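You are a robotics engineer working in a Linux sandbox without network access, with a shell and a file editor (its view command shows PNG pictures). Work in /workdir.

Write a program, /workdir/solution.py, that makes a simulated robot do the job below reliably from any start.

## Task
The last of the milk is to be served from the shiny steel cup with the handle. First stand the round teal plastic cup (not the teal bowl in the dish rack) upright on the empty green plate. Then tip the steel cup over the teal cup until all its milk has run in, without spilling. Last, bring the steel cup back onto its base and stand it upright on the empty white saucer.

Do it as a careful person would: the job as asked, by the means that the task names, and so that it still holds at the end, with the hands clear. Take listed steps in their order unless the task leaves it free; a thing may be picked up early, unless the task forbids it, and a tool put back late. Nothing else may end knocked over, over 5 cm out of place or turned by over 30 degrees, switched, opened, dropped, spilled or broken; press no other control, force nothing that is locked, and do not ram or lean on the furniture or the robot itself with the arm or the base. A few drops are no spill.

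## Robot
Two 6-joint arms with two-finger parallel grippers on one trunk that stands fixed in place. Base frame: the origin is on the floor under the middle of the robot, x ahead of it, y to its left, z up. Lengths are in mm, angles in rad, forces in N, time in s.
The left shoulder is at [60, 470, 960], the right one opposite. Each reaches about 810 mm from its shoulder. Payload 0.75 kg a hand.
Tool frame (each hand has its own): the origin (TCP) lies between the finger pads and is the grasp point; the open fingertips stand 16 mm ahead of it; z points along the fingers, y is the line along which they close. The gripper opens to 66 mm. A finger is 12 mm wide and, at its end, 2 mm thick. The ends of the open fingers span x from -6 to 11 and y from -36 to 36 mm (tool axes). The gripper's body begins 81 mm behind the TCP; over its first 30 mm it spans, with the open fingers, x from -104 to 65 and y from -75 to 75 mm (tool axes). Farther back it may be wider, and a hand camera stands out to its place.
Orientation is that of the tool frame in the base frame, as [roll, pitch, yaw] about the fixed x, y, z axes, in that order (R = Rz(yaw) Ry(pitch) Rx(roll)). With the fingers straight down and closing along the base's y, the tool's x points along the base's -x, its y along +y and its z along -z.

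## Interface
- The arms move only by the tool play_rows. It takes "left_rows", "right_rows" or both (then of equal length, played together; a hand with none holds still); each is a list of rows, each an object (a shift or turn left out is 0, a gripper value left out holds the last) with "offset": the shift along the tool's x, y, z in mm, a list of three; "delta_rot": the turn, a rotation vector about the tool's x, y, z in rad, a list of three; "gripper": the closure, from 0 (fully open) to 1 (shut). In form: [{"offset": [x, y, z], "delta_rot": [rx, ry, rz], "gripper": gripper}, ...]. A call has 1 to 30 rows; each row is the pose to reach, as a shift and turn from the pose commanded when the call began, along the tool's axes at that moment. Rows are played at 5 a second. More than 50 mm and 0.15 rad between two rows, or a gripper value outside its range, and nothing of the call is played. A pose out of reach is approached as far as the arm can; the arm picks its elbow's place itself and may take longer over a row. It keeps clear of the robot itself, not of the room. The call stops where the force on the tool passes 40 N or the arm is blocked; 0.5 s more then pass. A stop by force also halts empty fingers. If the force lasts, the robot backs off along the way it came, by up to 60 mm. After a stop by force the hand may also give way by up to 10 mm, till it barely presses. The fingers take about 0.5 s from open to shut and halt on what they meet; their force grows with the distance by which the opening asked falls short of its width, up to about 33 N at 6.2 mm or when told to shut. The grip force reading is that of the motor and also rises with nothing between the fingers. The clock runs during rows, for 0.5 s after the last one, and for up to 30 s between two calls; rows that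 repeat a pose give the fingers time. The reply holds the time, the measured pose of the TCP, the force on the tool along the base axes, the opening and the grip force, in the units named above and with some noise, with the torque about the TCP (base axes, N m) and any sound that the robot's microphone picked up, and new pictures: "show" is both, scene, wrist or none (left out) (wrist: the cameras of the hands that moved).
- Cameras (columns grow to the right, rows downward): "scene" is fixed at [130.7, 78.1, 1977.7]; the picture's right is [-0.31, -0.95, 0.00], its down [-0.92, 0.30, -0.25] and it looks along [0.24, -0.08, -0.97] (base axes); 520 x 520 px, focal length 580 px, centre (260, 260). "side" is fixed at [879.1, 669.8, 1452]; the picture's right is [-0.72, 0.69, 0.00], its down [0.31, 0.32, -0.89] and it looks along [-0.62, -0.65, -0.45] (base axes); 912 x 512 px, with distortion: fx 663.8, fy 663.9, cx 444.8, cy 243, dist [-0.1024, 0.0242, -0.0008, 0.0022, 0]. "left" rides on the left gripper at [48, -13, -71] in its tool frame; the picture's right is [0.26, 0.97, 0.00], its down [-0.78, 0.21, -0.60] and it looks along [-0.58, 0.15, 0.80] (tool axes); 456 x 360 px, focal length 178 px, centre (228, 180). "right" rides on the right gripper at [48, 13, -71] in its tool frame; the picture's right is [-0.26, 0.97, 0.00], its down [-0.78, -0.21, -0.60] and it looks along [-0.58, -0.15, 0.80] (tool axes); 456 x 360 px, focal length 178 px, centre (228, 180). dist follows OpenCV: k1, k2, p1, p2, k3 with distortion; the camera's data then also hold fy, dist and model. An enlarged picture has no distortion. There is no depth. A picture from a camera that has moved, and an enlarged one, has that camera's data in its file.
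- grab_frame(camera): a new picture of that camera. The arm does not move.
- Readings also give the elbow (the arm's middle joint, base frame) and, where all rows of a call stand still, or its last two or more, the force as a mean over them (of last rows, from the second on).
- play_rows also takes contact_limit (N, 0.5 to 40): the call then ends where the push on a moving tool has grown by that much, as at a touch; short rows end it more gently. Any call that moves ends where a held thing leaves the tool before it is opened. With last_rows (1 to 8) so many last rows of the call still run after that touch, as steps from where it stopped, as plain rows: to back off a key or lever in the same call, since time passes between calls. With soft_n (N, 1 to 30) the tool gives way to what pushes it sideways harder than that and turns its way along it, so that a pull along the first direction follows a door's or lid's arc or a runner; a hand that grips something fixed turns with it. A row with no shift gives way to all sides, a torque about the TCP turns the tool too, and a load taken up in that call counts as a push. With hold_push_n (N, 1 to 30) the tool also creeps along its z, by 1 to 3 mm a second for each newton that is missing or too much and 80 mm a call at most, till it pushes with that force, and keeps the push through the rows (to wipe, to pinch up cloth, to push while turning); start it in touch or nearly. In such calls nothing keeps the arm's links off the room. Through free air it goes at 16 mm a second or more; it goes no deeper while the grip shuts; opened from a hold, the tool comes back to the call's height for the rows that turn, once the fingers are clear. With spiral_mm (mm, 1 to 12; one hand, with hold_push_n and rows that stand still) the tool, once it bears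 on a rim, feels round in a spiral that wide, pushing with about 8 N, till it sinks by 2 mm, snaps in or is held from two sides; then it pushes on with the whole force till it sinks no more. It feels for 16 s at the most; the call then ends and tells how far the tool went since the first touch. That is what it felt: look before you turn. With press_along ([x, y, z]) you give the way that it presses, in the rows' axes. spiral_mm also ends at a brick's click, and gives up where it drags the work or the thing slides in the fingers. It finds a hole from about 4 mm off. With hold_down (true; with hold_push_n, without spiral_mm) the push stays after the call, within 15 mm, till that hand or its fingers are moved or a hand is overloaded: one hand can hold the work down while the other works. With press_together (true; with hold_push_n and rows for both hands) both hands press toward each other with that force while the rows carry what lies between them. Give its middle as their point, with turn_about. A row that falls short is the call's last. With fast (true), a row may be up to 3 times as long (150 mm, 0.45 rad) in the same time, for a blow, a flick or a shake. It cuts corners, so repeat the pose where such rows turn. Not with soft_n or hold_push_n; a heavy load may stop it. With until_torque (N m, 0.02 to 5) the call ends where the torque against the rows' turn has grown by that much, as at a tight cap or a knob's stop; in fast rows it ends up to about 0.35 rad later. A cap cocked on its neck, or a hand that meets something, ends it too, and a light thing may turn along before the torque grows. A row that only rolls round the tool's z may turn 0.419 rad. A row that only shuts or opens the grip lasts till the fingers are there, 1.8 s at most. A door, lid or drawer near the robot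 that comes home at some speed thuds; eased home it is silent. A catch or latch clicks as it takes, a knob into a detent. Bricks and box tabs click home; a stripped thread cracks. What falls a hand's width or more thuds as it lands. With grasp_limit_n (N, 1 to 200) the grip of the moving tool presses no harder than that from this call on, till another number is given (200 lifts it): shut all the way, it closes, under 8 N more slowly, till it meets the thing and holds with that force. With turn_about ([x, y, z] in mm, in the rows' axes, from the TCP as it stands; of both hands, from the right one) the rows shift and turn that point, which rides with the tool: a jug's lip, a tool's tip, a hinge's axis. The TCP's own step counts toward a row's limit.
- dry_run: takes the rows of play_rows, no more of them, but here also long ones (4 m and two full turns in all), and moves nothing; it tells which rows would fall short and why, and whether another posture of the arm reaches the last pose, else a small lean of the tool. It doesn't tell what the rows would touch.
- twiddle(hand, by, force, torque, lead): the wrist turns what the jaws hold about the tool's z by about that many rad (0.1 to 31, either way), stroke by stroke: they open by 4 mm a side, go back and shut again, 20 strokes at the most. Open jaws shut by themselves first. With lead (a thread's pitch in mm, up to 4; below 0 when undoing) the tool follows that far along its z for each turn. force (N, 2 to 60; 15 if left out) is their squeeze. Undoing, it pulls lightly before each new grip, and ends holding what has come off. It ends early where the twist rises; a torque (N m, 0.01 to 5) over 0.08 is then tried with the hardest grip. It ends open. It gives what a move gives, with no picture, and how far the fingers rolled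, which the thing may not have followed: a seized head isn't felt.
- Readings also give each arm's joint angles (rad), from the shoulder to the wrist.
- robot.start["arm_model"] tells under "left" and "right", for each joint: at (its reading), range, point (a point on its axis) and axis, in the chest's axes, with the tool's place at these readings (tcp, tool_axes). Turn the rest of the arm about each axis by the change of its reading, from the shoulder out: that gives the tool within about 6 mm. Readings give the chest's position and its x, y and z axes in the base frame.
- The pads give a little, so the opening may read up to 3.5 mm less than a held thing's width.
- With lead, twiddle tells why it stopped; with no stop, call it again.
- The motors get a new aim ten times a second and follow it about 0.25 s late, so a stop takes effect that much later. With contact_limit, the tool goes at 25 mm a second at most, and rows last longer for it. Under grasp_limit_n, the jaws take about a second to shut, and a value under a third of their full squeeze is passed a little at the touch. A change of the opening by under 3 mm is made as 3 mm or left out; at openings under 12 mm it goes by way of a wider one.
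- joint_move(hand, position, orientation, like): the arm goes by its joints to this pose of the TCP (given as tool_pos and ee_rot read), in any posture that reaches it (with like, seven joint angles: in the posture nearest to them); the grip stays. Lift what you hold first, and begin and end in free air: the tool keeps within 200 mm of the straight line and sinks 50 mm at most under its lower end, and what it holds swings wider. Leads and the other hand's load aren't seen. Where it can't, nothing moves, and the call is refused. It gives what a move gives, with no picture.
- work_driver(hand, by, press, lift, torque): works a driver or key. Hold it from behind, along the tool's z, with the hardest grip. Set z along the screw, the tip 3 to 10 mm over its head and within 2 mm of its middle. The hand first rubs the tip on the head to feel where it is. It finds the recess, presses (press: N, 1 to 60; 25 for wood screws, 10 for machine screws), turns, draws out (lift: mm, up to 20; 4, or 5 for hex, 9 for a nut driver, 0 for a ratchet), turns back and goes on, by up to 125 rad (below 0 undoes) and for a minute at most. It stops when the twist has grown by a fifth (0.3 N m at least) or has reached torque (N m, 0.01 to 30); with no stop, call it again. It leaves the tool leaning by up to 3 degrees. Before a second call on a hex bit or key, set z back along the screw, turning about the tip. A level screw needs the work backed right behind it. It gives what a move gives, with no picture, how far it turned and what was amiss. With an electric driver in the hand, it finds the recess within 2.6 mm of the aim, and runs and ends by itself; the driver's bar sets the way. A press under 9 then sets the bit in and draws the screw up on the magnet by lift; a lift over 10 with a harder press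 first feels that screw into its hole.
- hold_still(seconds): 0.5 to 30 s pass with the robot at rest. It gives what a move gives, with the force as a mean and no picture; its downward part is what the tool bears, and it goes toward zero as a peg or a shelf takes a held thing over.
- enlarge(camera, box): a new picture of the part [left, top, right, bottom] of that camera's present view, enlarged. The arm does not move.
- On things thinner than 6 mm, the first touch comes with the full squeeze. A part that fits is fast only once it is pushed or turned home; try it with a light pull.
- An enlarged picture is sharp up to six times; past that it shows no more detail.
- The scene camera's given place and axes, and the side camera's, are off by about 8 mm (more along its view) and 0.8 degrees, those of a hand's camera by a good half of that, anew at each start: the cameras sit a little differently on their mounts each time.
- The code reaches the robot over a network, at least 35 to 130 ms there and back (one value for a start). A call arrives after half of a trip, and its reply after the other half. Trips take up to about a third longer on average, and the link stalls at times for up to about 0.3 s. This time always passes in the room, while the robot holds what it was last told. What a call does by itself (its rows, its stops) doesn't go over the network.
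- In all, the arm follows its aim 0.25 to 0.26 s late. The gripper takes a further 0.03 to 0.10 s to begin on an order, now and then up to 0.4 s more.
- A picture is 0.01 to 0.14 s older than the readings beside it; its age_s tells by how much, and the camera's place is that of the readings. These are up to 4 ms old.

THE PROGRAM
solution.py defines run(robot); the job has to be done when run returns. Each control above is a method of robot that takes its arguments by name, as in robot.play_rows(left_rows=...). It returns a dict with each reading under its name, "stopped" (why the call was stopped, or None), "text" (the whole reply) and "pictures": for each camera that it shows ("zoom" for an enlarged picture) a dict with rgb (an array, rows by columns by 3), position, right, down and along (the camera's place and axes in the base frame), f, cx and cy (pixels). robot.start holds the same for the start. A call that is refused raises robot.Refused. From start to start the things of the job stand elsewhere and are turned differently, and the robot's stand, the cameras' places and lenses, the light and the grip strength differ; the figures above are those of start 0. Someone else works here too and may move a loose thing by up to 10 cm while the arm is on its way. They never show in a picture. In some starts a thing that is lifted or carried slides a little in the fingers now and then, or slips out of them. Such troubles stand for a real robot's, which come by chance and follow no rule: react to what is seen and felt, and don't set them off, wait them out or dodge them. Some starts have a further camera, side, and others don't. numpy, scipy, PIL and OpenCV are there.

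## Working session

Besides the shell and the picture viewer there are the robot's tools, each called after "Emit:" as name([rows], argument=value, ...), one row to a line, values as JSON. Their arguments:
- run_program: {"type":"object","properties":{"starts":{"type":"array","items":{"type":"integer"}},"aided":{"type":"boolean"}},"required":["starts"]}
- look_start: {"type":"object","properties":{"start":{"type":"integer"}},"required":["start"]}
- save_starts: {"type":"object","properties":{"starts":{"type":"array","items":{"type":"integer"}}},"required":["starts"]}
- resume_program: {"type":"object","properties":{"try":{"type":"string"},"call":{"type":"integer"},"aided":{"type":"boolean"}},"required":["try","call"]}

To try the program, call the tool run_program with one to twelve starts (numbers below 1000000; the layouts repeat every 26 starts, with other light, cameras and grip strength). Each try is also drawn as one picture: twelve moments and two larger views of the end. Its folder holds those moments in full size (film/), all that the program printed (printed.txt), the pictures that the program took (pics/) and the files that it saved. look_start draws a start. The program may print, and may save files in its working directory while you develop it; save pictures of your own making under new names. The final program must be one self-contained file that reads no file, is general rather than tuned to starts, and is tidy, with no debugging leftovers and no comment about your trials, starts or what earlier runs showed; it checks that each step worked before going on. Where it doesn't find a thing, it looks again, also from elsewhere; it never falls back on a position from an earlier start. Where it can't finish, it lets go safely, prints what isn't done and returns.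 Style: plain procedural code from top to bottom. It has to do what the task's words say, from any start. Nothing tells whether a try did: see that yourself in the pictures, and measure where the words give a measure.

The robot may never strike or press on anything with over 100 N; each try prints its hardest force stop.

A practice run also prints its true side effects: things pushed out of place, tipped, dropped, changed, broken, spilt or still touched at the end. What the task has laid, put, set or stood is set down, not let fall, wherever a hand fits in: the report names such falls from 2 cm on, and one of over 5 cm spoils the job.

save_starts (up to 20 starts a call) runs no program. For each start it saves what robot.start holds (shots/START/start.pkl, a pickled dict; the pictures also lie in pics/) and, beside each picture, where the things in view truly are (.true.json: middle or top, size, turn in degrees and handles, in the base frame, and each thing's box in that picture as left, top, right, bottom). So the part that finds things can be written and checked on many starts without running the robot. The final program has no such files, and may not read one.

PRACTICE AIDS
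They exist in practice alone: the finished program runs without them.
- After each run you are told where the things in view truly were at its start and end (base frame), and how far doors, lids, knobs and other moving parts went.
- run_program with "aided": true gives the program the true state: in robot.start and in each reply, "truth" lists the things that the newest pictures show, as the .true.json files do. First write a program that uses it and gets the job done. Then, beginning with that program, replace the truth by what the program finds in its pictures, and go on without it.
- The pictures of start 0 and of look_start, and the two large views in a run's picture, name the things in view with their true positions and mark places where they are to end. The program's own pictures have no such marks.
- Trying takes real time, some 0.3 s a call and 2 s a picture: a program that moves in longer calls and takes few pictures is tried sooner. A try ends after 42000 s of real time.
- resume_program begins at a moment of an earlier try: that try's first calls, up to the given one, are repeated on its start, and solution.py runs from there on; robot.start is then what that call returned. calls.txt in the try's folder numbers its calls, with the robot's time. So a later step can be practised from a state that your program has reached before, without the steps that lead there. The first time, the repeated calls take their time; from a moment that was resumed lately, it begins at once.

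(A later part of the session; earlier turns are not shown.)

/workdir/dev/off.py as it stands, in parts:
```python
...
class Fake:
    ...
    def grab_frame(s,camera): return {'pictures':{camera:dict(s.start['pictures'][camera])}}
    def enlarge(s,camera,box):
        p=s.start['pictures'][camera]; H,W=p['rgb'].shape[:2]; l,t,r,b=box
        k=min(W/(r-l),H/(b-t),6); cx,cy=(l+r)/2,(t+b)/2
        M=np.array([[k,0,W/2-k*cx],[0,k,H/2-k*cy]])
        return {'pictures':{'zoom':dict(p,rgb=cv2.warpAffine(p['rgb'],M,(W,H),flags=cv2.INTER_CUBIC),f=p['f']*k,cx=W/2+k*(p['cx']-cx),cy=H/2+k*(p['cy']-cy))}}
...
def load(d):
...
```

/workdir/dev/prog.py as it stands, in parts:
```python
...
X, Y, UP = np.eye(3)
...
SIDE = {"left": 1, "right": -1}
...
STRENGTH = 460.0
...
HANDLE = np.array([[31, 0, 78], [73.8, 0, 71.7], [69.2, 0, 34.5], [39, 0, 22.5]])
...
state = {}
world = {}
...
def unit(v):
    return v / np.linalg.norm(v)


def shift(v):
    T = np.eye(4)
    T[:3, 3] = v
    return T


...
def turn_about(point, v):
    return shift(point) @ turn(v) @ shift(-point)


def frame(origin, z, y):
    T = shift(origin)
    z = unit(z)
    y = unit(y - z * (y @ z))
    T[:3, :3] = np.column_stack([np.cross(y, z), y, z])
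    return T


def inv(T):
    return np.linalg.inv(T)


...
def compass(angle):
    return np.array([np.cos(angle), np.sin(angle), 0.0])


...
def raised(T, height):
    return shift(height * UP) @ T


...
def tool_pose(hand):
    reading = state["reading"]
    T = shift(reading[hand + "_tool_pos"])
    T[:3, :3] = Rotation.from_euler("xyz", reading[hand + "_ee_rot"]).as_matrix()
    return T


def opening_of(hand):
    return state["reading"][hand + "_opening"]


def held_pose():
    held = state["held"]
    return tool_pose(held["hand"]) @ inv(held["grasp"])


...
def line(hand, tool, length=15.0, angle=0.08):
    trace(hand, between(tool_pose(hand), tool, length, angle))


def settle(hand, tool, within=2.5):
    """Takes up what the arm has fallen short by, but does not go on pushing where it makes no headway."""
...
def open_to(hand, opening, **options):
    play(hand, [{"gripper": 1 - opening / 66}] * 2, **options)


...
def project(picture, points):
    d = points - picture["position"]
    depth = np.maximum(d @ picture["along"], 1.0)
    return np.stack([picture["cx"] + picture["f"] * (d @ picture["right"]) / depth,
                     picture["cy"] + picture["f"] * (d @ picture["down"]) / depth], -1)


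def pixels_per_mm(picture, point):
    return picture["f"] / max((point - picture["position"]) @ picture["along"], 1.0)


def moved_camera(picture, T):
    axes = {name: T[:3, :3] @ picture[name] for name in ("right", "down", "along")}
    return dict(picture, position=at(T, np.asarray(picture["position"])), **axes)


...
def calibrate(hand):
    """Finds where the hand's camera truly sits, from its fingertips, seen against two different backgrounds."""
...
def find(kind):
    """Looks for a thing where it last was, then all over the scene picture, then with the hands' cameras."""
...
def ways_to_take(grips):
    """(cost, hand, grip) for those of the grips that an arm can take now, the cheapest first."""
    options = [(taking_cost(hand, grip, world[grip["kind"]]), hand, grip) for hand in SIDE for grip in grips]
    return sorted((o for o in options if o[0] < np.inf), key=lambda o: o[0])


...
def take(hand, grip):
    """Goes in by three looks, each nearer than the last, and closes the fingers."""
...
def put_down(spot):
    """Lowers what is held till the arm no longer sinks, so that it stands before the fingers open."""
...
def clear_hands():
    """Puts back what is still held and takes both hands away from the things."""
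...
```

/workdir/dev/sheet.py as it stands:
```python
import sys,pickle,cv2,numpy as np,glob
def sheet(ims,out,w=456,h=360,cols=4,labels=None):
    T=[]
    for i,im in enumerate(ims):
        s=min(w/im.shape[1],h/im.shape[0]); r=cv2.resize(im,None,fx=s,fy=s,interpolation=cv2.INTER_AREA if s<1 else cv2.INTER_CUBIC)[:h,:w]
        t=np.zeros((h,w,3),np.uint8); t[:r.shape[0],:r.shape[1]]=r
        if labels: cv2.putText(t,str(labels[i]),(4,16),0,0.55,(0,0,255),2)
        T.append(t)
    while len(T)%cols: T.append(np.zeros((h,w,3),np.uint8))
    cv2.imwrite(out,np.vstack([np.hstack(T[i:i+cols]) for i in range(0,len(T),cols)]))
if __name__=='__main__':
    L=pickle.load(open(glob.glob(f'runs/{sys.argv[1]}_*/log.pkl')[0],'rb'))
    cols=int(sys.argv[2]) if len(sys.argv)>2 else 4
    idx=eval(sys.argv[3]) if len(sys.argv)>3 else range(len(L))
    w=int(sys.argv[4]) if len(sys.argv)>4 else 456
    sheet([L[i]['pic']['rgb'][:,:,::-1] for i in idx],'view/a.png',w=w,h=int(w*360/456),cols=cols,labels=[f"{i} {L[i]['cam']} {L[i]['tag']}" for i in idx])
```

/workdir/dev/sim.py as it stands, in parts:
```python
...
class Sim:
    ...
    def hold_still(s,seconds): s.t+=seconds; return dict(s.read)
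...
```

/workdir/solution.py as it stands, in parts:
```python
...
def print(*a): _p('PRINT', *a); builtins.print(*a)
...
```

View /workdir/view/a.png

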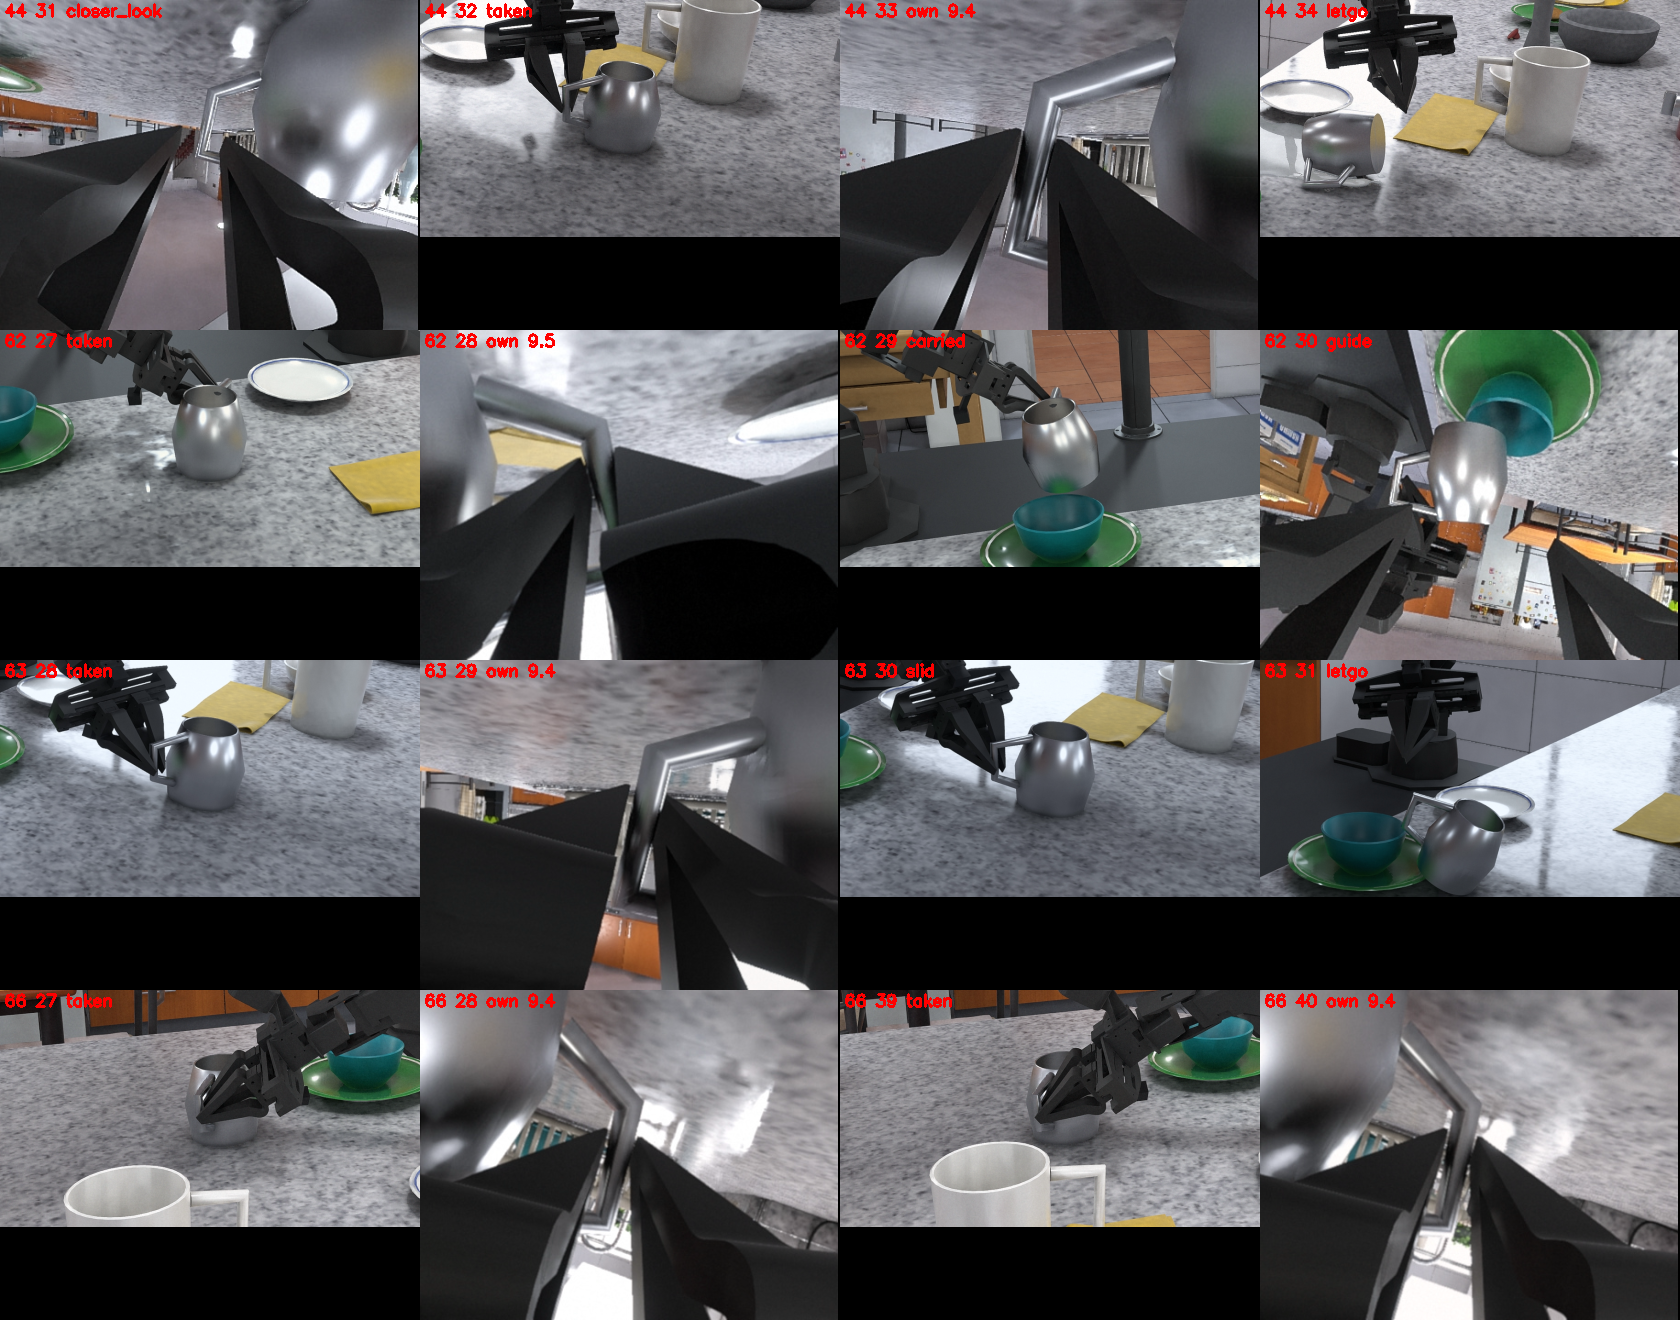

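```bash
cd /workdir; mkdir -p dev/x; cat > dev/x/head.py <<'E'

# ======================= experiment =======================
import pickle
np.set_printoptions(precision=1, suppress=True, linewidth=200)
_L = []
_O = open('out.txt', 'w', buffering=1)
def P(*a): print(*a, file=_O)
def begin(robot):
    state.update(robot=robot, reading=robot.start, held=None, retreat=None, watch=None, poured=False, turns=0)
    state.update(missed=[], failed=[], stood=set(), fresh=None, aligned=False, strength=STRENGTH)
    state["drift"] = {hand: np.zeros(6) for hand in SIDE}
    state["reading"] = robot.hold_still(seconds=0.5)
    return min(SIDE, key=opening_of)
def tr(r):
    t = r.get('truth') or []
    t = t['things'] if isinstance(t, dict) else t
    for x in t:
        if x['name'] == 'milk pot': return x
def rep(hand, tag, box=(114, 70, 342, 250)):
    r = state['robot'].enlarge(camera=hand, box=list(box)); t = tr(r); s = state['reading']
    _L.append(dict(pic=r['pictures']['zoom'], tag=tag, truth=t, tool=tool_pose(hand)))
    P(tag, f"t {s['clock']:.1f}", tool_pose(hand)[:3, 3], 'o', opening_of(hand), 'g', s[hand + '_grasp_force'], 'F', np.array(s[hand + '_ft_force']),
      None if t is None else (t['centre'], t['foot_top_z'], t['yaw'], t['tilt']))
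def dump(): pickle.dump(_L, open('x.pkl', 'wb'))
E
cat > dev/x/x1.py <<'E'
def run(robot):
    h = begin(robot); rep(h, 'start')
    try:
        for k in range(16):
            line(h, raised(tool_pose(h), 5), 5); rep(h, f'up{k}')
        for k in range(4):
            state['reading'] = robot.hold_still(seconds=2); rep(h, f'hold{k}')
    except Trouble as e:
        P(e); rep(h, 'end')
    dump()
E
cat dev/prog.py dev/x/head.py dev/x/x1.py > solution.py
```

```text
(no output)
```

Emit:
resume_program(try="033_start44", call=78, aided=true)

```text
start 44: the program ran to its end; ended at 120 s after 32 calls; force stops 0; side effects: none; picture: runs/034_start44/film.png
truly, at the start (base frame, mm): plastic cup middle [597.0, -234.0, 925.0], turned -13.0 degrees; bread plate middle [371.0, -68.0, 911.0], turned -12.0 degrees; milk pot middle [607.0, 130.0, 942.0], turned 41.0 degrees; saucer middle [368.0, 294.0, 911.0], turned 12.0 degrees; wiping cloth middle [564.0, 350.0, 901.0], its own corners [[516.0, 451.0, 901.0], [514.0, 253.0, 901.0], [519.0, 250.0, 903.0], [517.0, 449.0, 904.0]], 53% lying open; strawberry middle [625.0, 514.0, 917.0], turned -91.0 degrees; fruit dish middle [640.0, 510.0, 921.0], turned -90.0 degrees; strawberry middle [657.0, 510.0, 920.0], turned -90.0 degrees; pestle middle [620.0, 680.0, 970.0], turned -90.0 degrees; milk jug middle [657.0, 340.0, 960.0], turned 0.0 degrees
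truly, at the end (base frame, mm): plastic cup middle [374.0, -72.0, 934.0], turned 13.0 degrees; bread plate middle [371.0, -68.0, 911.0], turned -12.0 degrees; milk pot middle [592.0, 91.0, 942.0], turned 55.0 degrees; saucer middle [368.0, 294.0, 911.0], turned 12.0 degrees; milk jug middle [657.0, 340.0, 960.0], turned 0.0 degrees; wiping cloth middle [564.0, 350.0, 901.0], its own corners [[516.0, 451.0, 901.0], [514.0, 253.0, 901.0], [519.0, 250.0, 903.0], [517.0, 449.0, 904.0]], 53% lying open; fruit dish middle [640.0, 510.0, 921.0], turned -90.0 degrees; strawberry middle [657.0, 510.0, 920.0], turned -90.0 degrees; strawberry middle [625.0, 514.0, 917.0], turned -91.0 degrees
truly, parts that move: blender dial turns from 0 (shut) to 120 (open) degrees: 0 at the start, 0 to 0 on the way, 0 at the end
```

```bash
cd /workdir; export OMP_NUM_THREADS=1 PYTHONPATH=$PYTHONPATH:dev; cat runs/034_start44/out.txt; cat > dev/x/v.py <<'E'
import sys,pickle
from sheet import sheet
L=pickle.load(open(f'runs/{sys.argv[1]}/x.pkl','rb'))
idx=eval(sys.argv[2]) if len(sys.argv)>2 else range(len(L))
idx=[i for i in idx if i<len(L)]
cols=int(sys.argv[3]) if len(sys.argv)>3 else 5; w=int(sys.argv[4]) if len(sys.argv)>4 else 320
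sheet([L[i]['pic']['rgb'][:,:,::-1] for i in idx],'view/a.png',w=w,h=int(w*360/456),cols=cols,labels=[f"{i} {L[i]['tag']}" for i in idx])
E
python3 dev/x/v.py 034_start44 "range(0,20)" 5 300
```

```text
start t 106.3 [563.2  94.4 956.4] o 9.4 g 33.5 F [-11.2   8.2   1.2] ([606.0, 126.0, 943.0], [900.0, 986.0], 44.0, 0)
up0 t 107.2 [563.2  94.  956.8] o 9.4 g 32.6 F [-5.2  3.2 -4.3] ([606.0, 126.0, 943.0], [900.0, 985.0], 44.0, 0)
up1 t 108.0 [563.   94.  957.1] o 9.4 g 33.6 F [-7.   2.8 -6.7] ([606.0, 125.0, 943.0], [900.0, 986.0], 44.0, 1)
up2 t 108.9 [562.9  93.9 957.5] o 9.4 g 32.6 F [ -6.1   3.9 -10.1] ([605.0, 125.0, 943.0], [900.0, 987.0], 44.0, 1)
up3 t 109.8 [562.7  93.8 957.9] o 9.4 g 32.4 F [ -0.8   0.2 -11.3] ([605.0, 125.0, 943.0], [900.0, 987.0], 44.0, 1)
up4 t 110.7 [562.3  93.3 959. ] o 9.4 g 33.4 F [ -2.    0.1 -13.3] ([605.0, 125.0, 944.0], [900.0, 989.0], 44.0, 2)
up5 t 111.7 [561.8  93.6 961.6] o 9.4 g 33.1 F [  1.8  -0.9 -13.4] ([604.0, 125.0, 947.0], [902.0, 992.0], 44.0, 2)
up6 t 112.5 [561.7  93.7 966.3] o 9.4 g 33.2 F [  0.   -0.6 -13.9] ([604.0, 125.0, 951.0], [907.0, 996.0], 44.0, 2)
up7 t 113.4 [561.6  93.8 970.9] o 9.4 g 32.9 F [ -0.1  -0.3 -14. ] ([604.0, 125.0, 956.0], [911.0, 1001.0], 44.0, 2)
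up8 t 114.3 [562.3  93.4 976.8] o 9.4 g 33.0 F [  0.2   0.2 -13.9] ([604.0, 125.0, 962.0], [917.0, 1007.0], 44.0, 2)
up9 t 115.2 [561.4  93.3 981.1] o 9.4 g 32.5 F [ -0.4  -0.6 -14.1] ([604.0, 124.0, 967.0], [922.0, 1011.0], 44.0, 2)
up10 t 116.1 [561.6  93.3 985.7] o 9.4 g 33.9 F [ -1.   -0.1 -13.4] ([604.0, 124.0, 971.0], [926.0, 1016.0], 44.0, 2)
up11 t 116.9 [561.3  93.1 990.6] o 9.4 g 33.0 F [  0.2  -0.4 -13.9] ([604.0, 124.0, 976.0], [931.0, 1021.0], 44.0, 2)
up12 t 117.8 [561.4  93.3 996.6] o 9.4 g 33.6 F [ -0.6  -1.1 -13.7] ([604.0, 124.0, 982.0], [937.0, 1027.0], 44.0, 2)
up13 t 118.7 [ 561.5   93.2 1002.2] o 11.8 g 5.7 F [  0.7  -0.7 -12.6] ([600.0, 116.0, 968.0], [899.0, 1036.0], 40.0, 26)
the left arm was stopped: stopped in row 1 (left hand): the held thing left the tool; the commanded pose is now the measured one
end t 120.1 [ 562.    93.5 1018.4] o 0.0 g 24.2 F [ 0.8 -1.1  0.4] ([592.0, 91.0, 942.0], [900.0, 985.0], 55.0, 0)
```

View /workdir/view/a.png

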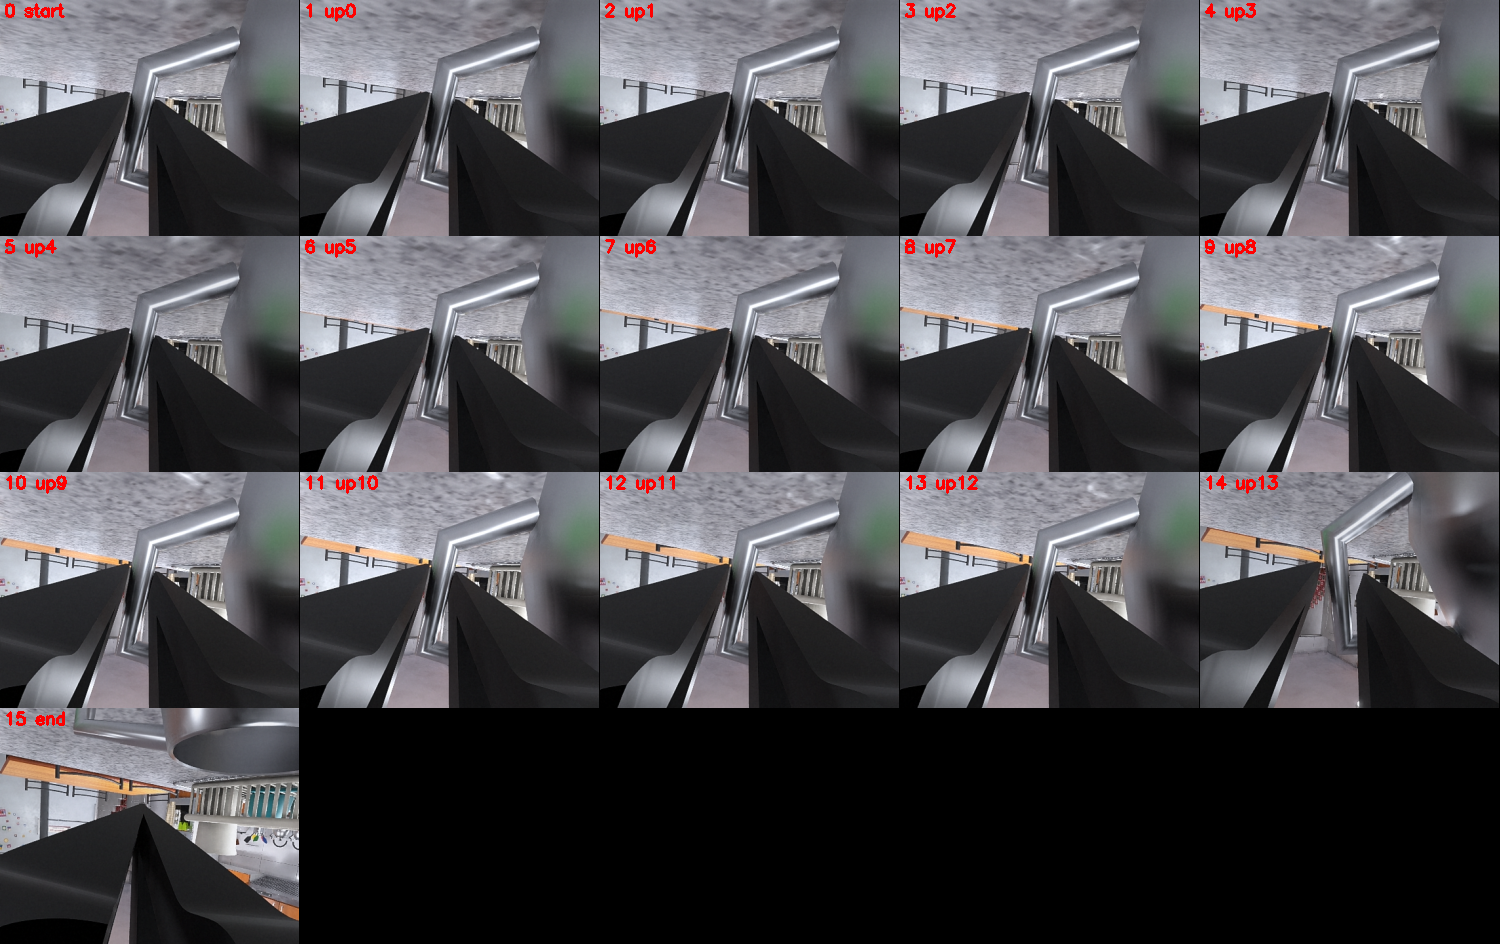

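```bash
cd /workdir; cat > dev/x/x2.py <<'E'
def run(robot):
    h = begin(robot); rep(h, 'start'); base = tool_pose(h)
    def regrip(d, up=0.0, dp=0.0):
        open_to(h, 24, grasp_limit_n=200)
        T = raised(base, up) @ turn_about(np.array([1.8, 0, 7.0]), dp * Y) @ shift(d * UP)
        line(h, T, 3); settle(h, T, 1.0); open_to(h, 0); open_to(h, 0)
        return T
    try:
        for d in (4, 8, 12, 16):
            T = regrip(d); rep(h, f'd{d}')
            line(h, raised(T, 14), 3); settle(h, raised(T, 14), 2); rep(h, ' up')
            for f in (12, 8, 5, 3):
                open_to(h, 0, grasp_limit_n=f); state['reading'] = robot.hold_still(seconds=0.7); rep(h, f'  f{f}')
                if _L[-1]['truth']['tilt'] > 12: break
            open_to(h, 0, grasp_limit_n=200); rep(h, ' again')
            line(h, T, 3); settle(h, T, 1.5)
    except Trouble as e:
        P(e); rep(h, 'end')
    dump()
E
cat dev/prog.py dev/x/head.py dev/x/x2.py > solution.py
```

```text
(no output)
```

Emit:
resume_program(try="033_start44", call=78, aided=true)

```text
start 44: the program ran to its end; ended at 218 s after 126 calls; force stops 0; side effects: milk pot is still touched; picture: runs/035_start44/film.png
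truly, at the start (base frame, mm): plastic cup middle [597.0, -234.0, 925.0], turned -13.0 degrees; bread plate middle [371.0, -68.0, 911.0], turned -12.0 degrees; milk pot middle [607.0, 130.0, 942.0], turned 41.0 degrees; saucer middle [368.0, 294.0, 911.0], turned 12.0 degrees; wiping cloth middle [564.0, 350.0, 901.0], its own corners [[516.0, 451.0, 901.0], [514.0, 253.0, 901.0], [519.0, 250.0, 903.0], [517.0, 449.0, 904.0]], 53% lying open; strawberry middle [625.0, 514.0, 917.0], turned -91.0 degrees; fruit dish middle [640.0, 510.0, 921.0], turned -90.0 degrees; strawberry middle [657.0, 510.0, 920.0], turned -90.0 degrees; pestle middle [620.0, 680.0, 970.0], turned -90.0 degrees; milk jug middle [657.0, 340.0, 960.0], turned 0.0 degrees
truly, at the end (base frame, mm): plastic cup middle [374.0, -72.0, 934.0], turned 13.0 degrees; bread plate middle [371.0, -68.0, 911.0], turned -12.0 degrees; milk pot middle [616.0, 109.0, 943.0], turned 33.0 degrees; saucer middle [368.0, 294.0, 911.0], turned 12.0 degrees; wiping cloth middle [564.0, 350.0, 901.0], its own corners [[516.0, 451.0, 901.0], [514.0, 253.0, 901.0], [519.0, 250.0, 903.0], [517.0, 449.0, 904.0]], 53% lying open; milk jug middle [657.0, 340.0, 960.0], turned 0.0 degrees; fruit dish middle [640.0, 510.0, 921.0], turned -90.0 degrees; strawberry middle [657.0, 510.0, 920.0], turned -90.0 degrees; strawberry middle [625.0, 514.0, 917.0], turned -91.0 degrees
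```

```bash
cd /workdir; export OMP_NUM_THREADS=1 PYTHONPATH=$PYTHONPATH:dev; cat runs/035_start44/out.txt; python3 dev/x/v.py 035_start44 "range(0,30)" 6 260
```

```text
start t 106.3 [563.2  94.4 956.4] o 9.4 g 33.5 F [-11.2   8.2   1.2] ([606.0, 126.0, 943.0], [900.0, 986.0], 44.0, 0)
d4 t 114.3 [565.9  93.  954.3] o 9.4 g 32.8 F [14.8 -5.3 -0.2] ([607.0, 123.0, 943.0], [900.0, 985.0], 49.0, 0)
 up t 118.8 [565.6  91.2 970. ] o 9.5 g 32.7 F [ 10.7  -4.9 -10.1] ([611.0, 117.0, 955.0], [903.0, 1006.0], 43.0, 8)
  f12 t 121.2 [565.8  92.  970.5] o 10.4 g 14.5 F [ 6.  -4.4 -8.6] ([611.0, 116.0, 951.0], [895.0, 1007.0], 42.0, 11)
  f8 t 123.6 [566.3  92.3 971.6] o 10.8 g 8.0 F [ 5.7 -2.7 -8. ] ([612.0, 117.0, 952.0], [895.0, 1008.0], 42.0, 12)
  f5 t 126.0 [566.6  92.2 973. ] o 11.0 g 7.7 F [11.8 -6.  -6.8] ([612.0, 116.0, 952.0], [895.0, 1009.0], 42.0, 12)
  f3 t 128.3 [566.5  92.4 973.7] o 11.3 g 4.4 F [ 6.1 -2.7 -7.3] ([612.0, 116.0, 952.0], [895.0, 1009.0], 41.0, 12)
 again t 129.4 [566.5  92.5 973.9] o 9.8 g 32.5 F [ 7.2 -4.2 -9.4] ([612.0, 116.0, 953.0], [895.0, 1012.0], 43.0, 14)
d8 t 141.5 [566.3  88.6 954. ] o 9.4 g 32.1 F [-9.7  3.6 -0.1] ([611.0, 117.0, 943.0], [900.0, 985.0], 42.0, 0)
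 up t 146.1 [567.2  89.2 967.2] o 9.4 g 32.9 F [ 13.   -8.7 -10.2] ([612.0, 117.0, 956.0], [913.0, 999.0], 41.0, 1)
  f12 t 148.5 [566.6  89.9 966.6] o 11.0 g 13.6 F [ 6.4 -3.6 -9.7] ([616.0, 111.0, 949.0], [897.0, 1002.0], 33.0, 9)
  f8 t 150.8 [566.7  89.6 967.5] o 11.4 g 7.6 F [13.2 -6.5 -7.2] ([616.0, 110.0, 950.0], [896.0, 1003.0], 33.0, 9)
  f5 t 153.2 [566.5  89.6 968.6] o 11.6 g 7.3 F [ 8.8 -5.5 -8.6] ([616.0, 110.0, 950.0], [896.0, 1004.0], 33.0, 9)
  f3 t 155.5 [566.5  89.7 969.2] o 11.9 g 4.3 F [ 7.  -3.3 -9.1] ([616.0, 110.0, 950.0], [897.0, 1004.0], 33.0, 9)
 again t 157.1 [566.6  89.7 969.8] o 9.4 g 32.9 F [ 7.6 -4.3 -7.6] ([616.0, 112.0, 956.0], [906.0, 1006.0], 36.0, 8)
d12 t 171.0 [568.9  85.2 951.9] o 9.4 g 33.6 F [ 2.5 -2.  -2. ] ([619.0, 107.0, 943.0], [900.0, 986.0], 31.0, 0)
 up t 174.6 [569.2  86.3 965. ] o 9.4 g 33.5 F [  3.4  -1.4 -11.6] ([619.0, 107.0, 956.0], [913.0, 999.0], 30.0, 0)
  f12 t 177.0 [570.6  86.5 967.6] o 10.7 g 14.5 F [  3.8  -2.4 -13.1] ([620.0, 107.0, 955.0], [909.0, 1002.0], 30.0, 4)
  f8 t 179.4 [570.9  86.2 970. ] o 12.8 g 8.3 F [ 4.9 -2.7 -9.9] ([620.0, 107.0, 951.0], [899.0, 1004.0], 30.0, 10)
  f5 t 181.8 [571.3  86.2 971.7] o 13.2 g 6.8 F [ 8.  -4.5 -9.6] ([620.0, 107.0, 952.0], [899.0, 1006.0], 30.0, 11)
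  f3 t 184.2 [571.8  86.4 973.3] o 13.7 g 4.7 F [ 6.5 -5.  -9.3] ([620.0, 107.0, 953.0], [899.0, 1007.0], 30.0, 12)
 again t 185.8 [572.8  86.5 975.7] o 9.4 g 33.3 F [11.3 -5.3 -7.4] ([622.0, 109.0, 964.0], [921.0, 1008.0], 31.0, 1)
d16 t 197.9 [571.5  83.1 950.3] o 9.4 g 32.8 F [-7.   3.2  3. ] ([618.0, 109.0, 942.0], [900.0, 985.0], 31.0, 0)
 up t 201.8 [570.2  81.1 963.3] o 9.5 g 33.2 F [  6.4  -5.8 -11.3] ([618.0, 106.0, 954.0], [908.0, 999.0], 30.0, 3)
  f12 t 204.1 [570.2  81.5 965. ] o 10.6 g 13.4 F [  5.3  -3.9 -12.6] ([617.0, 107.0, 950.0], [900.0, 1001.0], 31.0, 7)
  f8 t 206.5 [570.8  81.2 967.3] o 11.5 g 9.5 F [ 12.5  -6.6 -10.3] ([616.0, 108.0, 951.0], [898.0, 1003.0], 32.0, 9)
  f5 t 208.8 [571.2  81.5 968.6] o 11.9 g 6.6 F [ 6.6 -2.6 -9.1] ([616.0, 108.0, 951.0], [898.0, 1004.0], 33.0, 10)
  f3 t 211.2 [571.7  80.9 970.7] o 12.5 g 4.6 F [11.3 -7.1 -8.8] ([616.0, 107.0, 952.0], [898.0, 1006.0], 33.0, 11)
 again t 212.7 [570.8  80.8 970.7] o 9.5 g 33.2 F [10.2 -4.9 -8. ] ([617.0, 108.0, 958.0], [911.0, 1005.0], 32.0, 3)
```

View /workdir/view/a.png

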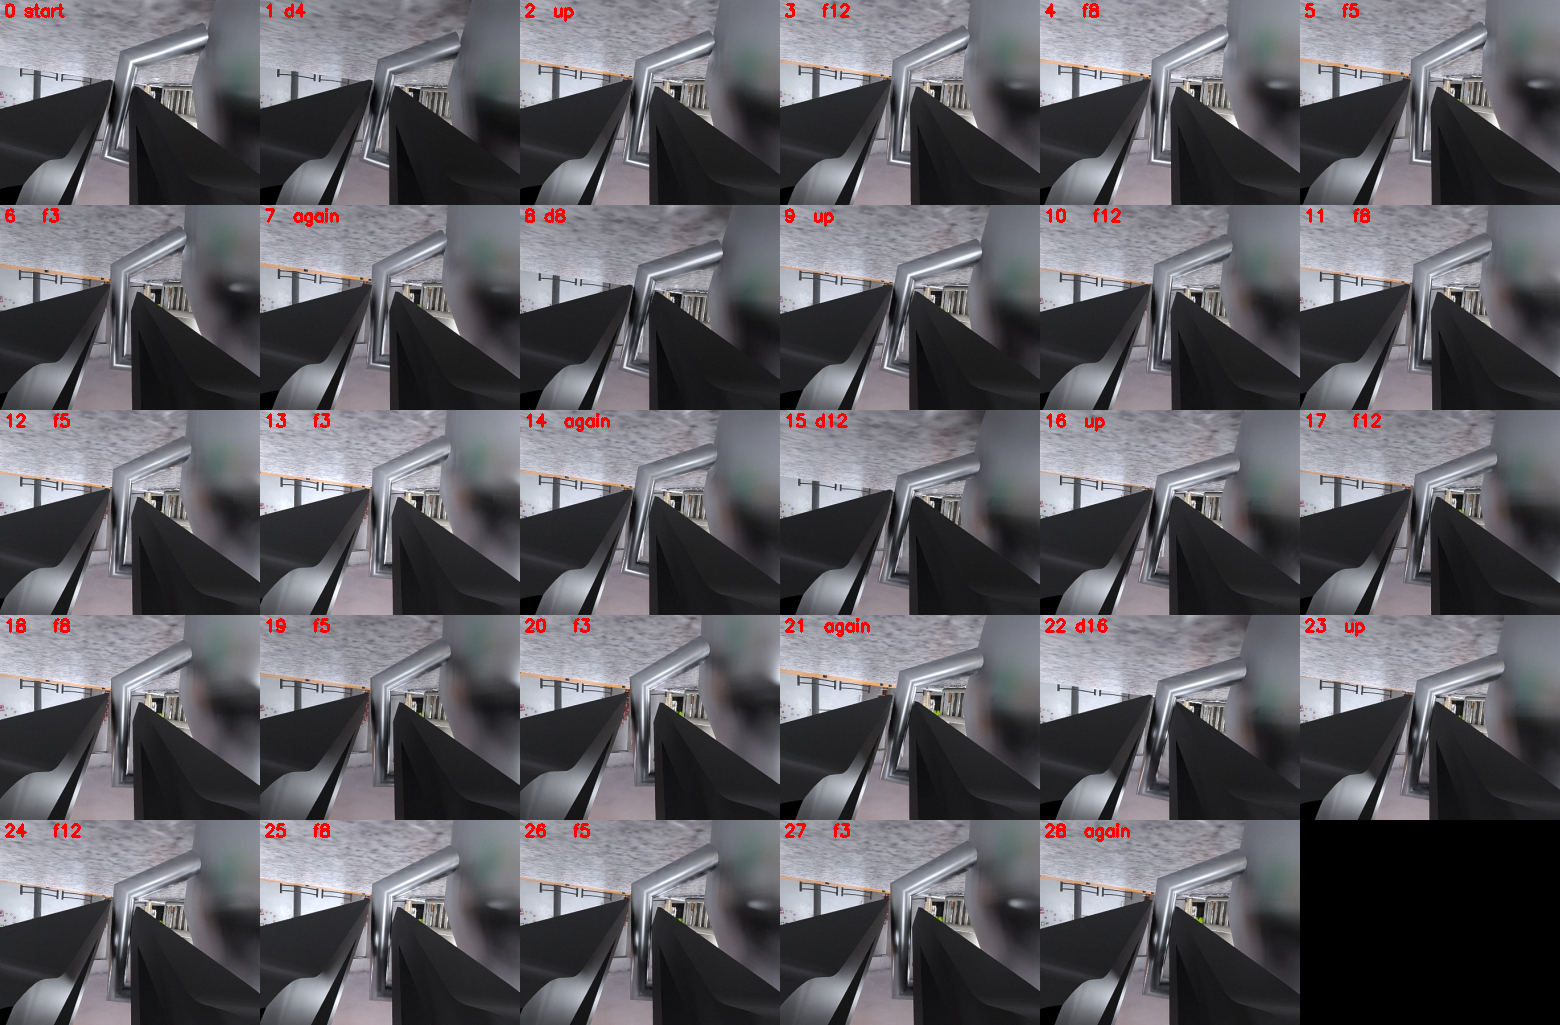

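```bash
cd /workdir; cat >> dev/x/head.py <<'E'
def fast(hand, tag, box=(114, 70, 342, 250)):
    r = state['robot'].enlarge(camera=hand, box=list(box)); t = tr(r)
    if hand + '_opening' in r: state['reading'] = r
    _L.append(dict(pic=r['pictures']['zoom'], tag=tag, truth=t, tool=tool_pose(hand)))
    P(tag, 't', r.get('clock'), 'z', round(tool_pose(hand)[2, 3], 1), 'o', r.get(hand + '_opening'), 'g', r.get(hand + '_grasp_force'),
      None if t is None else (t['centre'], t['foot_top_z'], t['yaw'], t['tilt']))
E
cat > dev/x/x3.py <<'E'
def run(robot):
    h = begin(robot); rep(h, 'start'); base = tool_pose(h)
    P(list(robot.dry_run(**{h + '_rows': [{}]}).keys()))
    try:
        line(h, raised(base, 34), 4); settle(h, raised(base, 34), 1.5); rep(h, 'up')
        for k in range(8):
            line(h, raised(tool_pose(h), 3), 5); fast(h, f'up{k}')
            if state['reading'][h + '_grasp_force'] < 28 or abs(opening_of(h) - 9.4) > 0.3: break
    except Trouble as e:
        P(e)
    for k in range(14): fast(h, f'w{k}')
    dump()
E
cat dev/prog.py dev/x/head.py dev/x/x3.py > solution.py
```

```text
(no output)
```

Emit:
resume_program(try="033_start44", call=78, aided=true)

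```text
start 44: the program ran to its end; ended at 113 s after 20 calls; force stops 0; side effects: none; picture: runs/036_start44/film.png
truly, at the start (base frame, mm): plastic cup middle [597.0, -234.0, 925.0], turned -13.0 degrees; bread plate middle [371.0, -68.0, 911.0], turned -12.0 degrees; milk pot middle [607.0, 130.0, 942.0], turned 41.0 degrees; saucer middle [368.0, 294.0, 911.0], turned 12.0 degrees; wiping cloth middle [564.0, 350.0, 901.0], its own corners [[516.0, 451.0, 901.0], [514.0, 253.0, 901.0], [519.0, 250.0, 903.0], [517.0, 449.0, 904.0]], 53% lying open; strawberry middle [625.0, 514.0, 917.0], turned -91.0 degrees; fruit dish middle [640.0, 510.0, 921.0], turned -90.0 degrees; strawberry middle [657.0, 510.0, 920.0], turned -90.0 degrees; pestle middle [620.0, 680.0, 970.0], turned -90.0 degrees; milk jug middle [657.0, 340.0, 960.0], turned 0.0 degrees
truly, at the end (base frame, mm): plastic cup middle [374.0, -72.0, 934.0], turned 13.0 degrees; bread plate middle [371.0, -68.0, 911.0], turned -12.0 degrees; milk pot middle [597.0, 107.0, 942.0], turned 56.0 degrees; saucer middle [368.0, 294.0, 911.0], turned 12.0 degrees; milk jug middle [657.0, 340.0, 960.0], turned 0.0 degrees; wiping cloth middle [564.0, 350.0, 901.0], its own corners [[516.0, 451.0, 901.0], [514.0, 253.0, 901.0], [519.0, 250.0, 903.0], [517.0, 449.0, 904.0]], 53% lying open; fruit dish middle [640.0, 510.0, 921.0], turned -90.0 degrees; strawberry middle [657.0, 510.0, 920.0], turned -90.0 degrees; strawberry middle [625.0, 514.0, 917.0], turned -91.0 degrees
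```

```bash
cd /workdir; cat runs/036_start44/out.txt | cut -c1-200
```

```text
start t 106.3 [563.2  94.4 956.4] o 9.4 g 33.5 F [-11.2   8.2   1.2] ([606.0, 126.0, 943.0], [900.0, 986.0], 44.0, 0)
['stopped', 'text', 'every row is in reach', 'truth', 'pictures']
the left arm was stopped: stopped in row 1 (left hand): the held thing left the tool; the commanded pose is now the measured one
w0 t None z 1006.4 o None g None ([597.0, 107.0, 942.0], [900.0, 985.0], 56.0, 0)
w1 t None z 1006.4 o None g None ([597.0, 107.0, 942.0], [900.0, 985.0], 56.0, 0)
w2 t None z 1006.4 o None g None ([597.0, 107.0, 942.0], [900.0, 985.0], 56.0, 0)
w3 t None z 1006.4 o None g None ([597.0, 107.0, 942.0], [900.0, 985.0], 56.0, 0)
w4 t None z 1006.4 o None g None ([597.0, 107.0, 942.0], [900.0, 985.0], 56.0, 0)
w5 t None z 1006.4 o None g None ([597.0, 107.0, 942.0], [900.0, 985.0], 56.0, 0)
w6 t None z 1006.4 o None g None ([597.0, 107.0, 942.0], [900.0, 985.0], 56.0, 0)
w7 t None z 1006.4 o None g None ([597.0, 107.0, 942.0], [900.0, 985.0], 56.0, 0)
w8 t None z 1006.4 o None g None ([597.0, 107.0, 942.0], [900.0, 985.0], 56.0, 0)
w9 t None z 1006.4 o None g None ([597.0, 107.0, 942.0], [900.0, 985.0], 56.0, 0)
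w10 t None z 1006.4 o None g None ([597.0, 107.0, 942.0], [900.0, 985.0], 56.0, 0)
w11 t None z 1006.4 o None g None ([597.0, 107.0, 942.0], [900.0, 985.0], 56.0, 0)
w12 t None z 1006.4 o None g None ([597.0, 107.0, 942.0], [900.0, 985.0], 56.0, 0)
w13 t None z 1006.4 o None g None ([597.0, 107.0, 942.0], [900.0, 985.0], 56.0, 0)
```

```bash
cd /workdir; grep -n "take \|clear_hands" runs/033_start41/out.txt runs/033_start44/out.txt runs/033_start62/out.txt runs/033_start63/out.txt runs/033_start66/out.txt | awk -F: '{if (c[$1]++<5) print $1, $3}' | cut -c6-110; grep -h -A3 "calibrate" runs/033_start4[14]/out.txt | grep -- "->"
cat >> dev/x/head.py <<'E'
def boot(robot):
    begin(robot); world.clear()
    pics = {c: robot.grab_frame(camera=c)['pictures'][c] for c in ('left', 'right', 'scene')}
    state["lens"] = {hand: moved_camera(pics[hand], inv(tool_pose(hand))) for hand in SIDE}
    state["lens"]["scene"] = pics["scene"]
    for hand in SIDE: calibrate(hand)
    state['aligned'] = True
    for kind in ("plate", "saucer", "cup", "pot"): find(kind)
def bar_grip(side, swing, pitch, zb, height=52.3):
    fingers = np.cos(pitch) * compass(side * (swing - np.pi / 2)) - np.sin(pitch) * UP
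    grasp = frame(np.array([72.4, 0, height]), fingers, np.cross(HANDLE[1] - HANDLE[2], fingers))
    return {"kind": "pot", "grasp": grasp @ shift([-1.8, 0, -zb]), "way": (41 - zb) * fingers, "opening": 20.0, "side": side, "cost": 4 * (swing + 0.1) ** 2}
def top_grip(side, swing, pitch, zb, flip, x=54.0):
    fingers = np.cos(pitch) * compass(side * (swing - np.pi / 2)) - np.sin(pitch) * UP
    along = unit(HANDLE[1] - HANDLE[0]); p = HANDLE[0] + along * (x - 31) / along[0]
    grasp = frame(p, fingers, flip * np.cross(along, fingers))
    return {"kind": "pot", "grasp": grasp @ shift([-1.8, 0, -zb]), "way": (41 - zb) * fingers, "opening": 22.0, "side": side, "cost": 4 * (swing + 0.1) ** 2}
def side_pic(tag):
    cam = 'side'
    try:
        if 'side' not in state: state['side'] = state['robot'].grab_frame(camera='side')['pictures']['side']
    except Exception: return
    p = state['side']; p = dict(p, f=p.get('f', p.get('fx')))
    c = held_pose()[:3, 3] + 40 * UP + 30 * held_pose()[:3, 0]; uv = project(p, c); r = 95 * pixels_per_mm(p, c)
    box = [int(uv[0] - r), int(uv[1] - r), int(uv[0] + r), int(uv[1] + r)]
    pic = state['robot'].enlarge(camera='side', box=box)['pictures']['zoom']; w = pic['rgb'].shape[1]
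    pic['rgb'] = pic['rgb'][:, w // 2 - 320: w // 2 + 320]
    _L.append(dict(pic=pic, tag='side ' + tag, truth={'tilt': 0}))
ON_PADS = 0
E
cat > dev/x/x4.py <<'E'
def run(robot):
    boot(robot)
    try:
        for pitch, zb in ((0.54, 2), (0.54, -3), (0.35, -3), (0.35, -10)):
            grips = [bar_grip(s, w, pitch, zb) for s in (1, -1) for w in (-0.36, -0.23, -0.1, 0.03, 0.16)]
            price, h, grip = ways_to_take(grips)[0]
            P('=====', pitch, zb, h, round(price, 2)); take(h, grip); T = tool_pose(h); rep(h, f'p{pitch} z{zb}')
            spot = held_pose()
            line(h, raised(T, 22), 4); settle(h, raised(T, 22), 2); rep(h, ' up'); side_pic('up')
            for f in (12, 8, 5, 2):
                open_to(h, 0, grasp_limit_n=f); rep(h, f'  f{f}')
                if _L[-1]['truth']['tilt'] > 15: break
            open_to(h, 0, grasp_limit_n=200); rep(h, ' again')
            put_down(spot); clear_hands(); find('pot')
    except Trouble as e:
        P(e)
    dump()
E
cat dev/prog.py dev/x/head.py dev/x/x4.py > solution.py
```

```text
033_start41/out.txt [   8.1 c8] clear_hands 
033_start41/out.txt [  19.1 c20] take right cup side=0 q=[ 32.6  39.6  60.8  24.9  44.1 -55.8]
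033_start41/out.txt [  67.1 c54] clear_hands 
033_start41/out.txt [  76.4 c60] take left pot side=-1 q=[-22.9  26.2  92.2 -70.3  55.3 113.2]
033_start41/out.txt [ 183.5 c129] clear_hands 
033_start44/out.txt [   8.4 c8] clear_hands 
033_start44/out.txt [  19.3 c22] take right cup side=0 q=[ 30.2  32.9  65.2  -6.2  64.2 -17.5]
033_start44/out.txt [  74.9 c60] clear_hands 
033_start44/out.txt [  84.5 c66] take left pot side=-1 q=[-28.7  30.1  85.4 -71.5  27.5  94.4]
033_start44/out.txt [ 110.0 c83] clear_hands 
033_start62/out.txt [   8.7 c8] clear_hands 
033_start62/out.txt [  17.9 c20] take right cup side=0 q=[ 26.1  33.6  64.1   0.   63.7 -37.2]
033_start62/out.txt [  67.9 c54] clear_hands 
033_start62/out.txt [  77.2 c60] take right pot side=1 q=[ 52.4  28.3  88.6  71.1  16.2 -87.9]
033_start62/out.txt [ 116.4 c83] clear_hands 
033_start63/out.txt [   8.3 c8] clear_hands 
033_start63/out.txt [  19.6 c20] take right cup side=0 q=[ 30.   34.1  63.3 -15.2  71.4  17.3]
033_start63/out.txt [  70.8 c57] clear_hands 
033_start63/out.txt [  80.8 c63] take left pot side=-1 q=[-48.8  49.4  50.   40.8  29.8 -40.4]
033_start63/out.txt [ 111.9 c81] clear_hands 
033_start66/out.txt [   8.4 c8] clear_hands 
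033_start66/out.txt [  19.7 c20] take right cup side=0 q=[ 42.8  34.5  62.6  -6.4  65.4 -17. ]
033_start66/out.txt [  69.5 c54] clear_hands 
033_start66/out.txt [  78.7 c60] take left pot side=1 q=[-40.1  25.1  94.   78.9  21.8 -99.6]
033_start66/out.txt [ 105.5 c75] clear_hands 
[   4.0 c4]   -> [ 45.8  16.9 -76.3]
[   8.1 c8]   -> [ 47.  -12.3 -74.6]
[   4.1 c4]   -> [ 50.5  10.  -76.1]
[   8.4 c8]   -> [ 42.7  -7.  -60.1]
```

Emit:
resume_program(try="033_start44", call=65, aided=true)

```text
start 44: the program ran to its end; ended at 208 s after 110 calls; force stops 0; side effects: none; picture: runs/037_start44/film.png
truly, at the start (base frame, mm): plastic cup middle [597.0, -234.0, 925.0], turned -13.0 degrees; bread plate middle [371.0, -68.0, 911.0], turned -12.0 degrees; milk pot middle [607.0, 130.0, 942.0], turned 41.0 degrees; saucer middle [368.0, 294.0, 911.0], turned 12.0 degrees; wiping cloth middle [564.0, 350.0, 901.0], its own corners [[516.0, 451.0, 901.0], [514.0, 253.0, 901.0], [519.0, 250.0, 903.0], [517.0, 449.0, 904.0]], 53% lying open; strawberry middle [625.0, 514.0, 917.0], turned -91.0 degrees; fruit dish middle [640.0, 510.0, 921.0], turned -90.0 degrees; strawberry middle [657.0, 510.0, 920.0], turned -90.0 degrees; pestle middle [620.0, 680.0, 970.0], turned -90.0 degrees; milk jug middle [657.0, 340.0, 960.0], turned 0.0 degrees
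truly, at the end (base frame, mm): plastic cup middle [374.0, -72.0, 934.0], turned 13.0 degrees; bread plate middle [371.0, -68.0, 911.0], turned -12.0 degrees; milk pot middle [625.0, 96.0, 942.0], turned 36.0 degrees; saucer middle [368.0, 294.0, 911.0], turned 12.0 degrees; wiping cloth middle [564.0, 350.0, 901.0], its own corners [[516.0, 451.0, 901.0], [514.0, 253.0, 901.0], [519.0, 250.0, 903.0], [517.0, 449.0, 904.0]], 53% lying open; milk jug middle [657.0, 340.0, 960.0], turned 0.0 degrees; fruit dish middle [640.0, 510.0, 921.0], turned -90.0 degrees; strawberry middle [625.0, 514.0, 917.0], turned -91.0 degrees; strawberry middle [657.0, 510.0, 920.0], turned -90.0 degrees
truly, parts that move: blender dial turns from 0 (shut) to 120 (open) degrees: 0 at the start, 0 to 0 on the way, 0 at the end
```

```bash
cd /workdir; export OMP_NUM_THREADS=1 PYTHONPATH=$PYTHONPATH:dev; cat runs/037_start44/out.txt | sed 's/F \[[^]]*\]//; s/  */ /g'; python3 dev/x/v.py 037_start44 "range(0,32)" 7 230
```

```text
===== 0.54 2 left 0.27
p0.54 z2 t 119.4 [568. 90.3 954.8] o 9.4 g 33.2 ([607.0, 121.0, 943.0], [900.0, 985.0], 49.0, 0)
 up t 122.7 [567.5 88.6 977.2] o 9.4 g 32.8 ([608.0, 119.0, 963.0], [916.0, 1010.0], 48.0, 4)
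 f12 t 124.0 [567.7 89.7 977.6] o 11.2 g 12.9 ([615.0, 107.0, 954.0], [894.0, 1013.0], 33.0, 15)
 f8 t 125.0 [567.5 89. 980.6] o 11.8 g 8.5 ([614.0, 106.0, 955.0], [895.0, 1016.0], 34.0, 16)
 again t 126.2 [568. 88.7 982.2] o 9.8 g 33.3 ([615.0, 109.0, 960.0], [903.0, 1017.0], 38.0, 12)
===== 0.54 -3 left 0.19
p0.54 z-3 t 165.7 [578.1 69.9 952.5] o 9.4 g 32.4 ([617.0, 106.0, 942.0], [900.0, 985.0], 46.0, 0)
 up t 169.8 [578.1 69.8 975. ] o 9.4 g 33.5 ([618.0, 105.0, 964.0], [920.0, 1009.0], 45.0, 2)
 f12 t 171.2 [578.3 69.9 976.1] o 9.7 g 14.0 ([619.0, 105.0, 965.0], [919.0, 1010.0], 45.0, 2)
 f8 t 172.2 [578.7 70.3 976.6] o 12.5 g 9.7 ([623.0, 98.0, 956.0], [901.0, 1011.0], 36.0, 12)
 f5 t 173.4 [579. 70.5 977. ] o 13.4 g 6.8 ([622.0, 98.0, 954.0], [898.0, 1010.0], 37.0, 14)
 f2 t 174.4 [579.1 70.7 978. ] o 13.8 g 4.9 ([622.0, 98.0, 955.0], [898.0, 1011.0], 37.0, 15)
 again t 176.0 [579.6 70.5 979.9] o 9.4 g 33.1 ([625.0, 99.0, 967.0], [921.0, 1012.0], 36.0, 3)
===== 0.35 -3 left 0.18
the steel cup is not where it was
```

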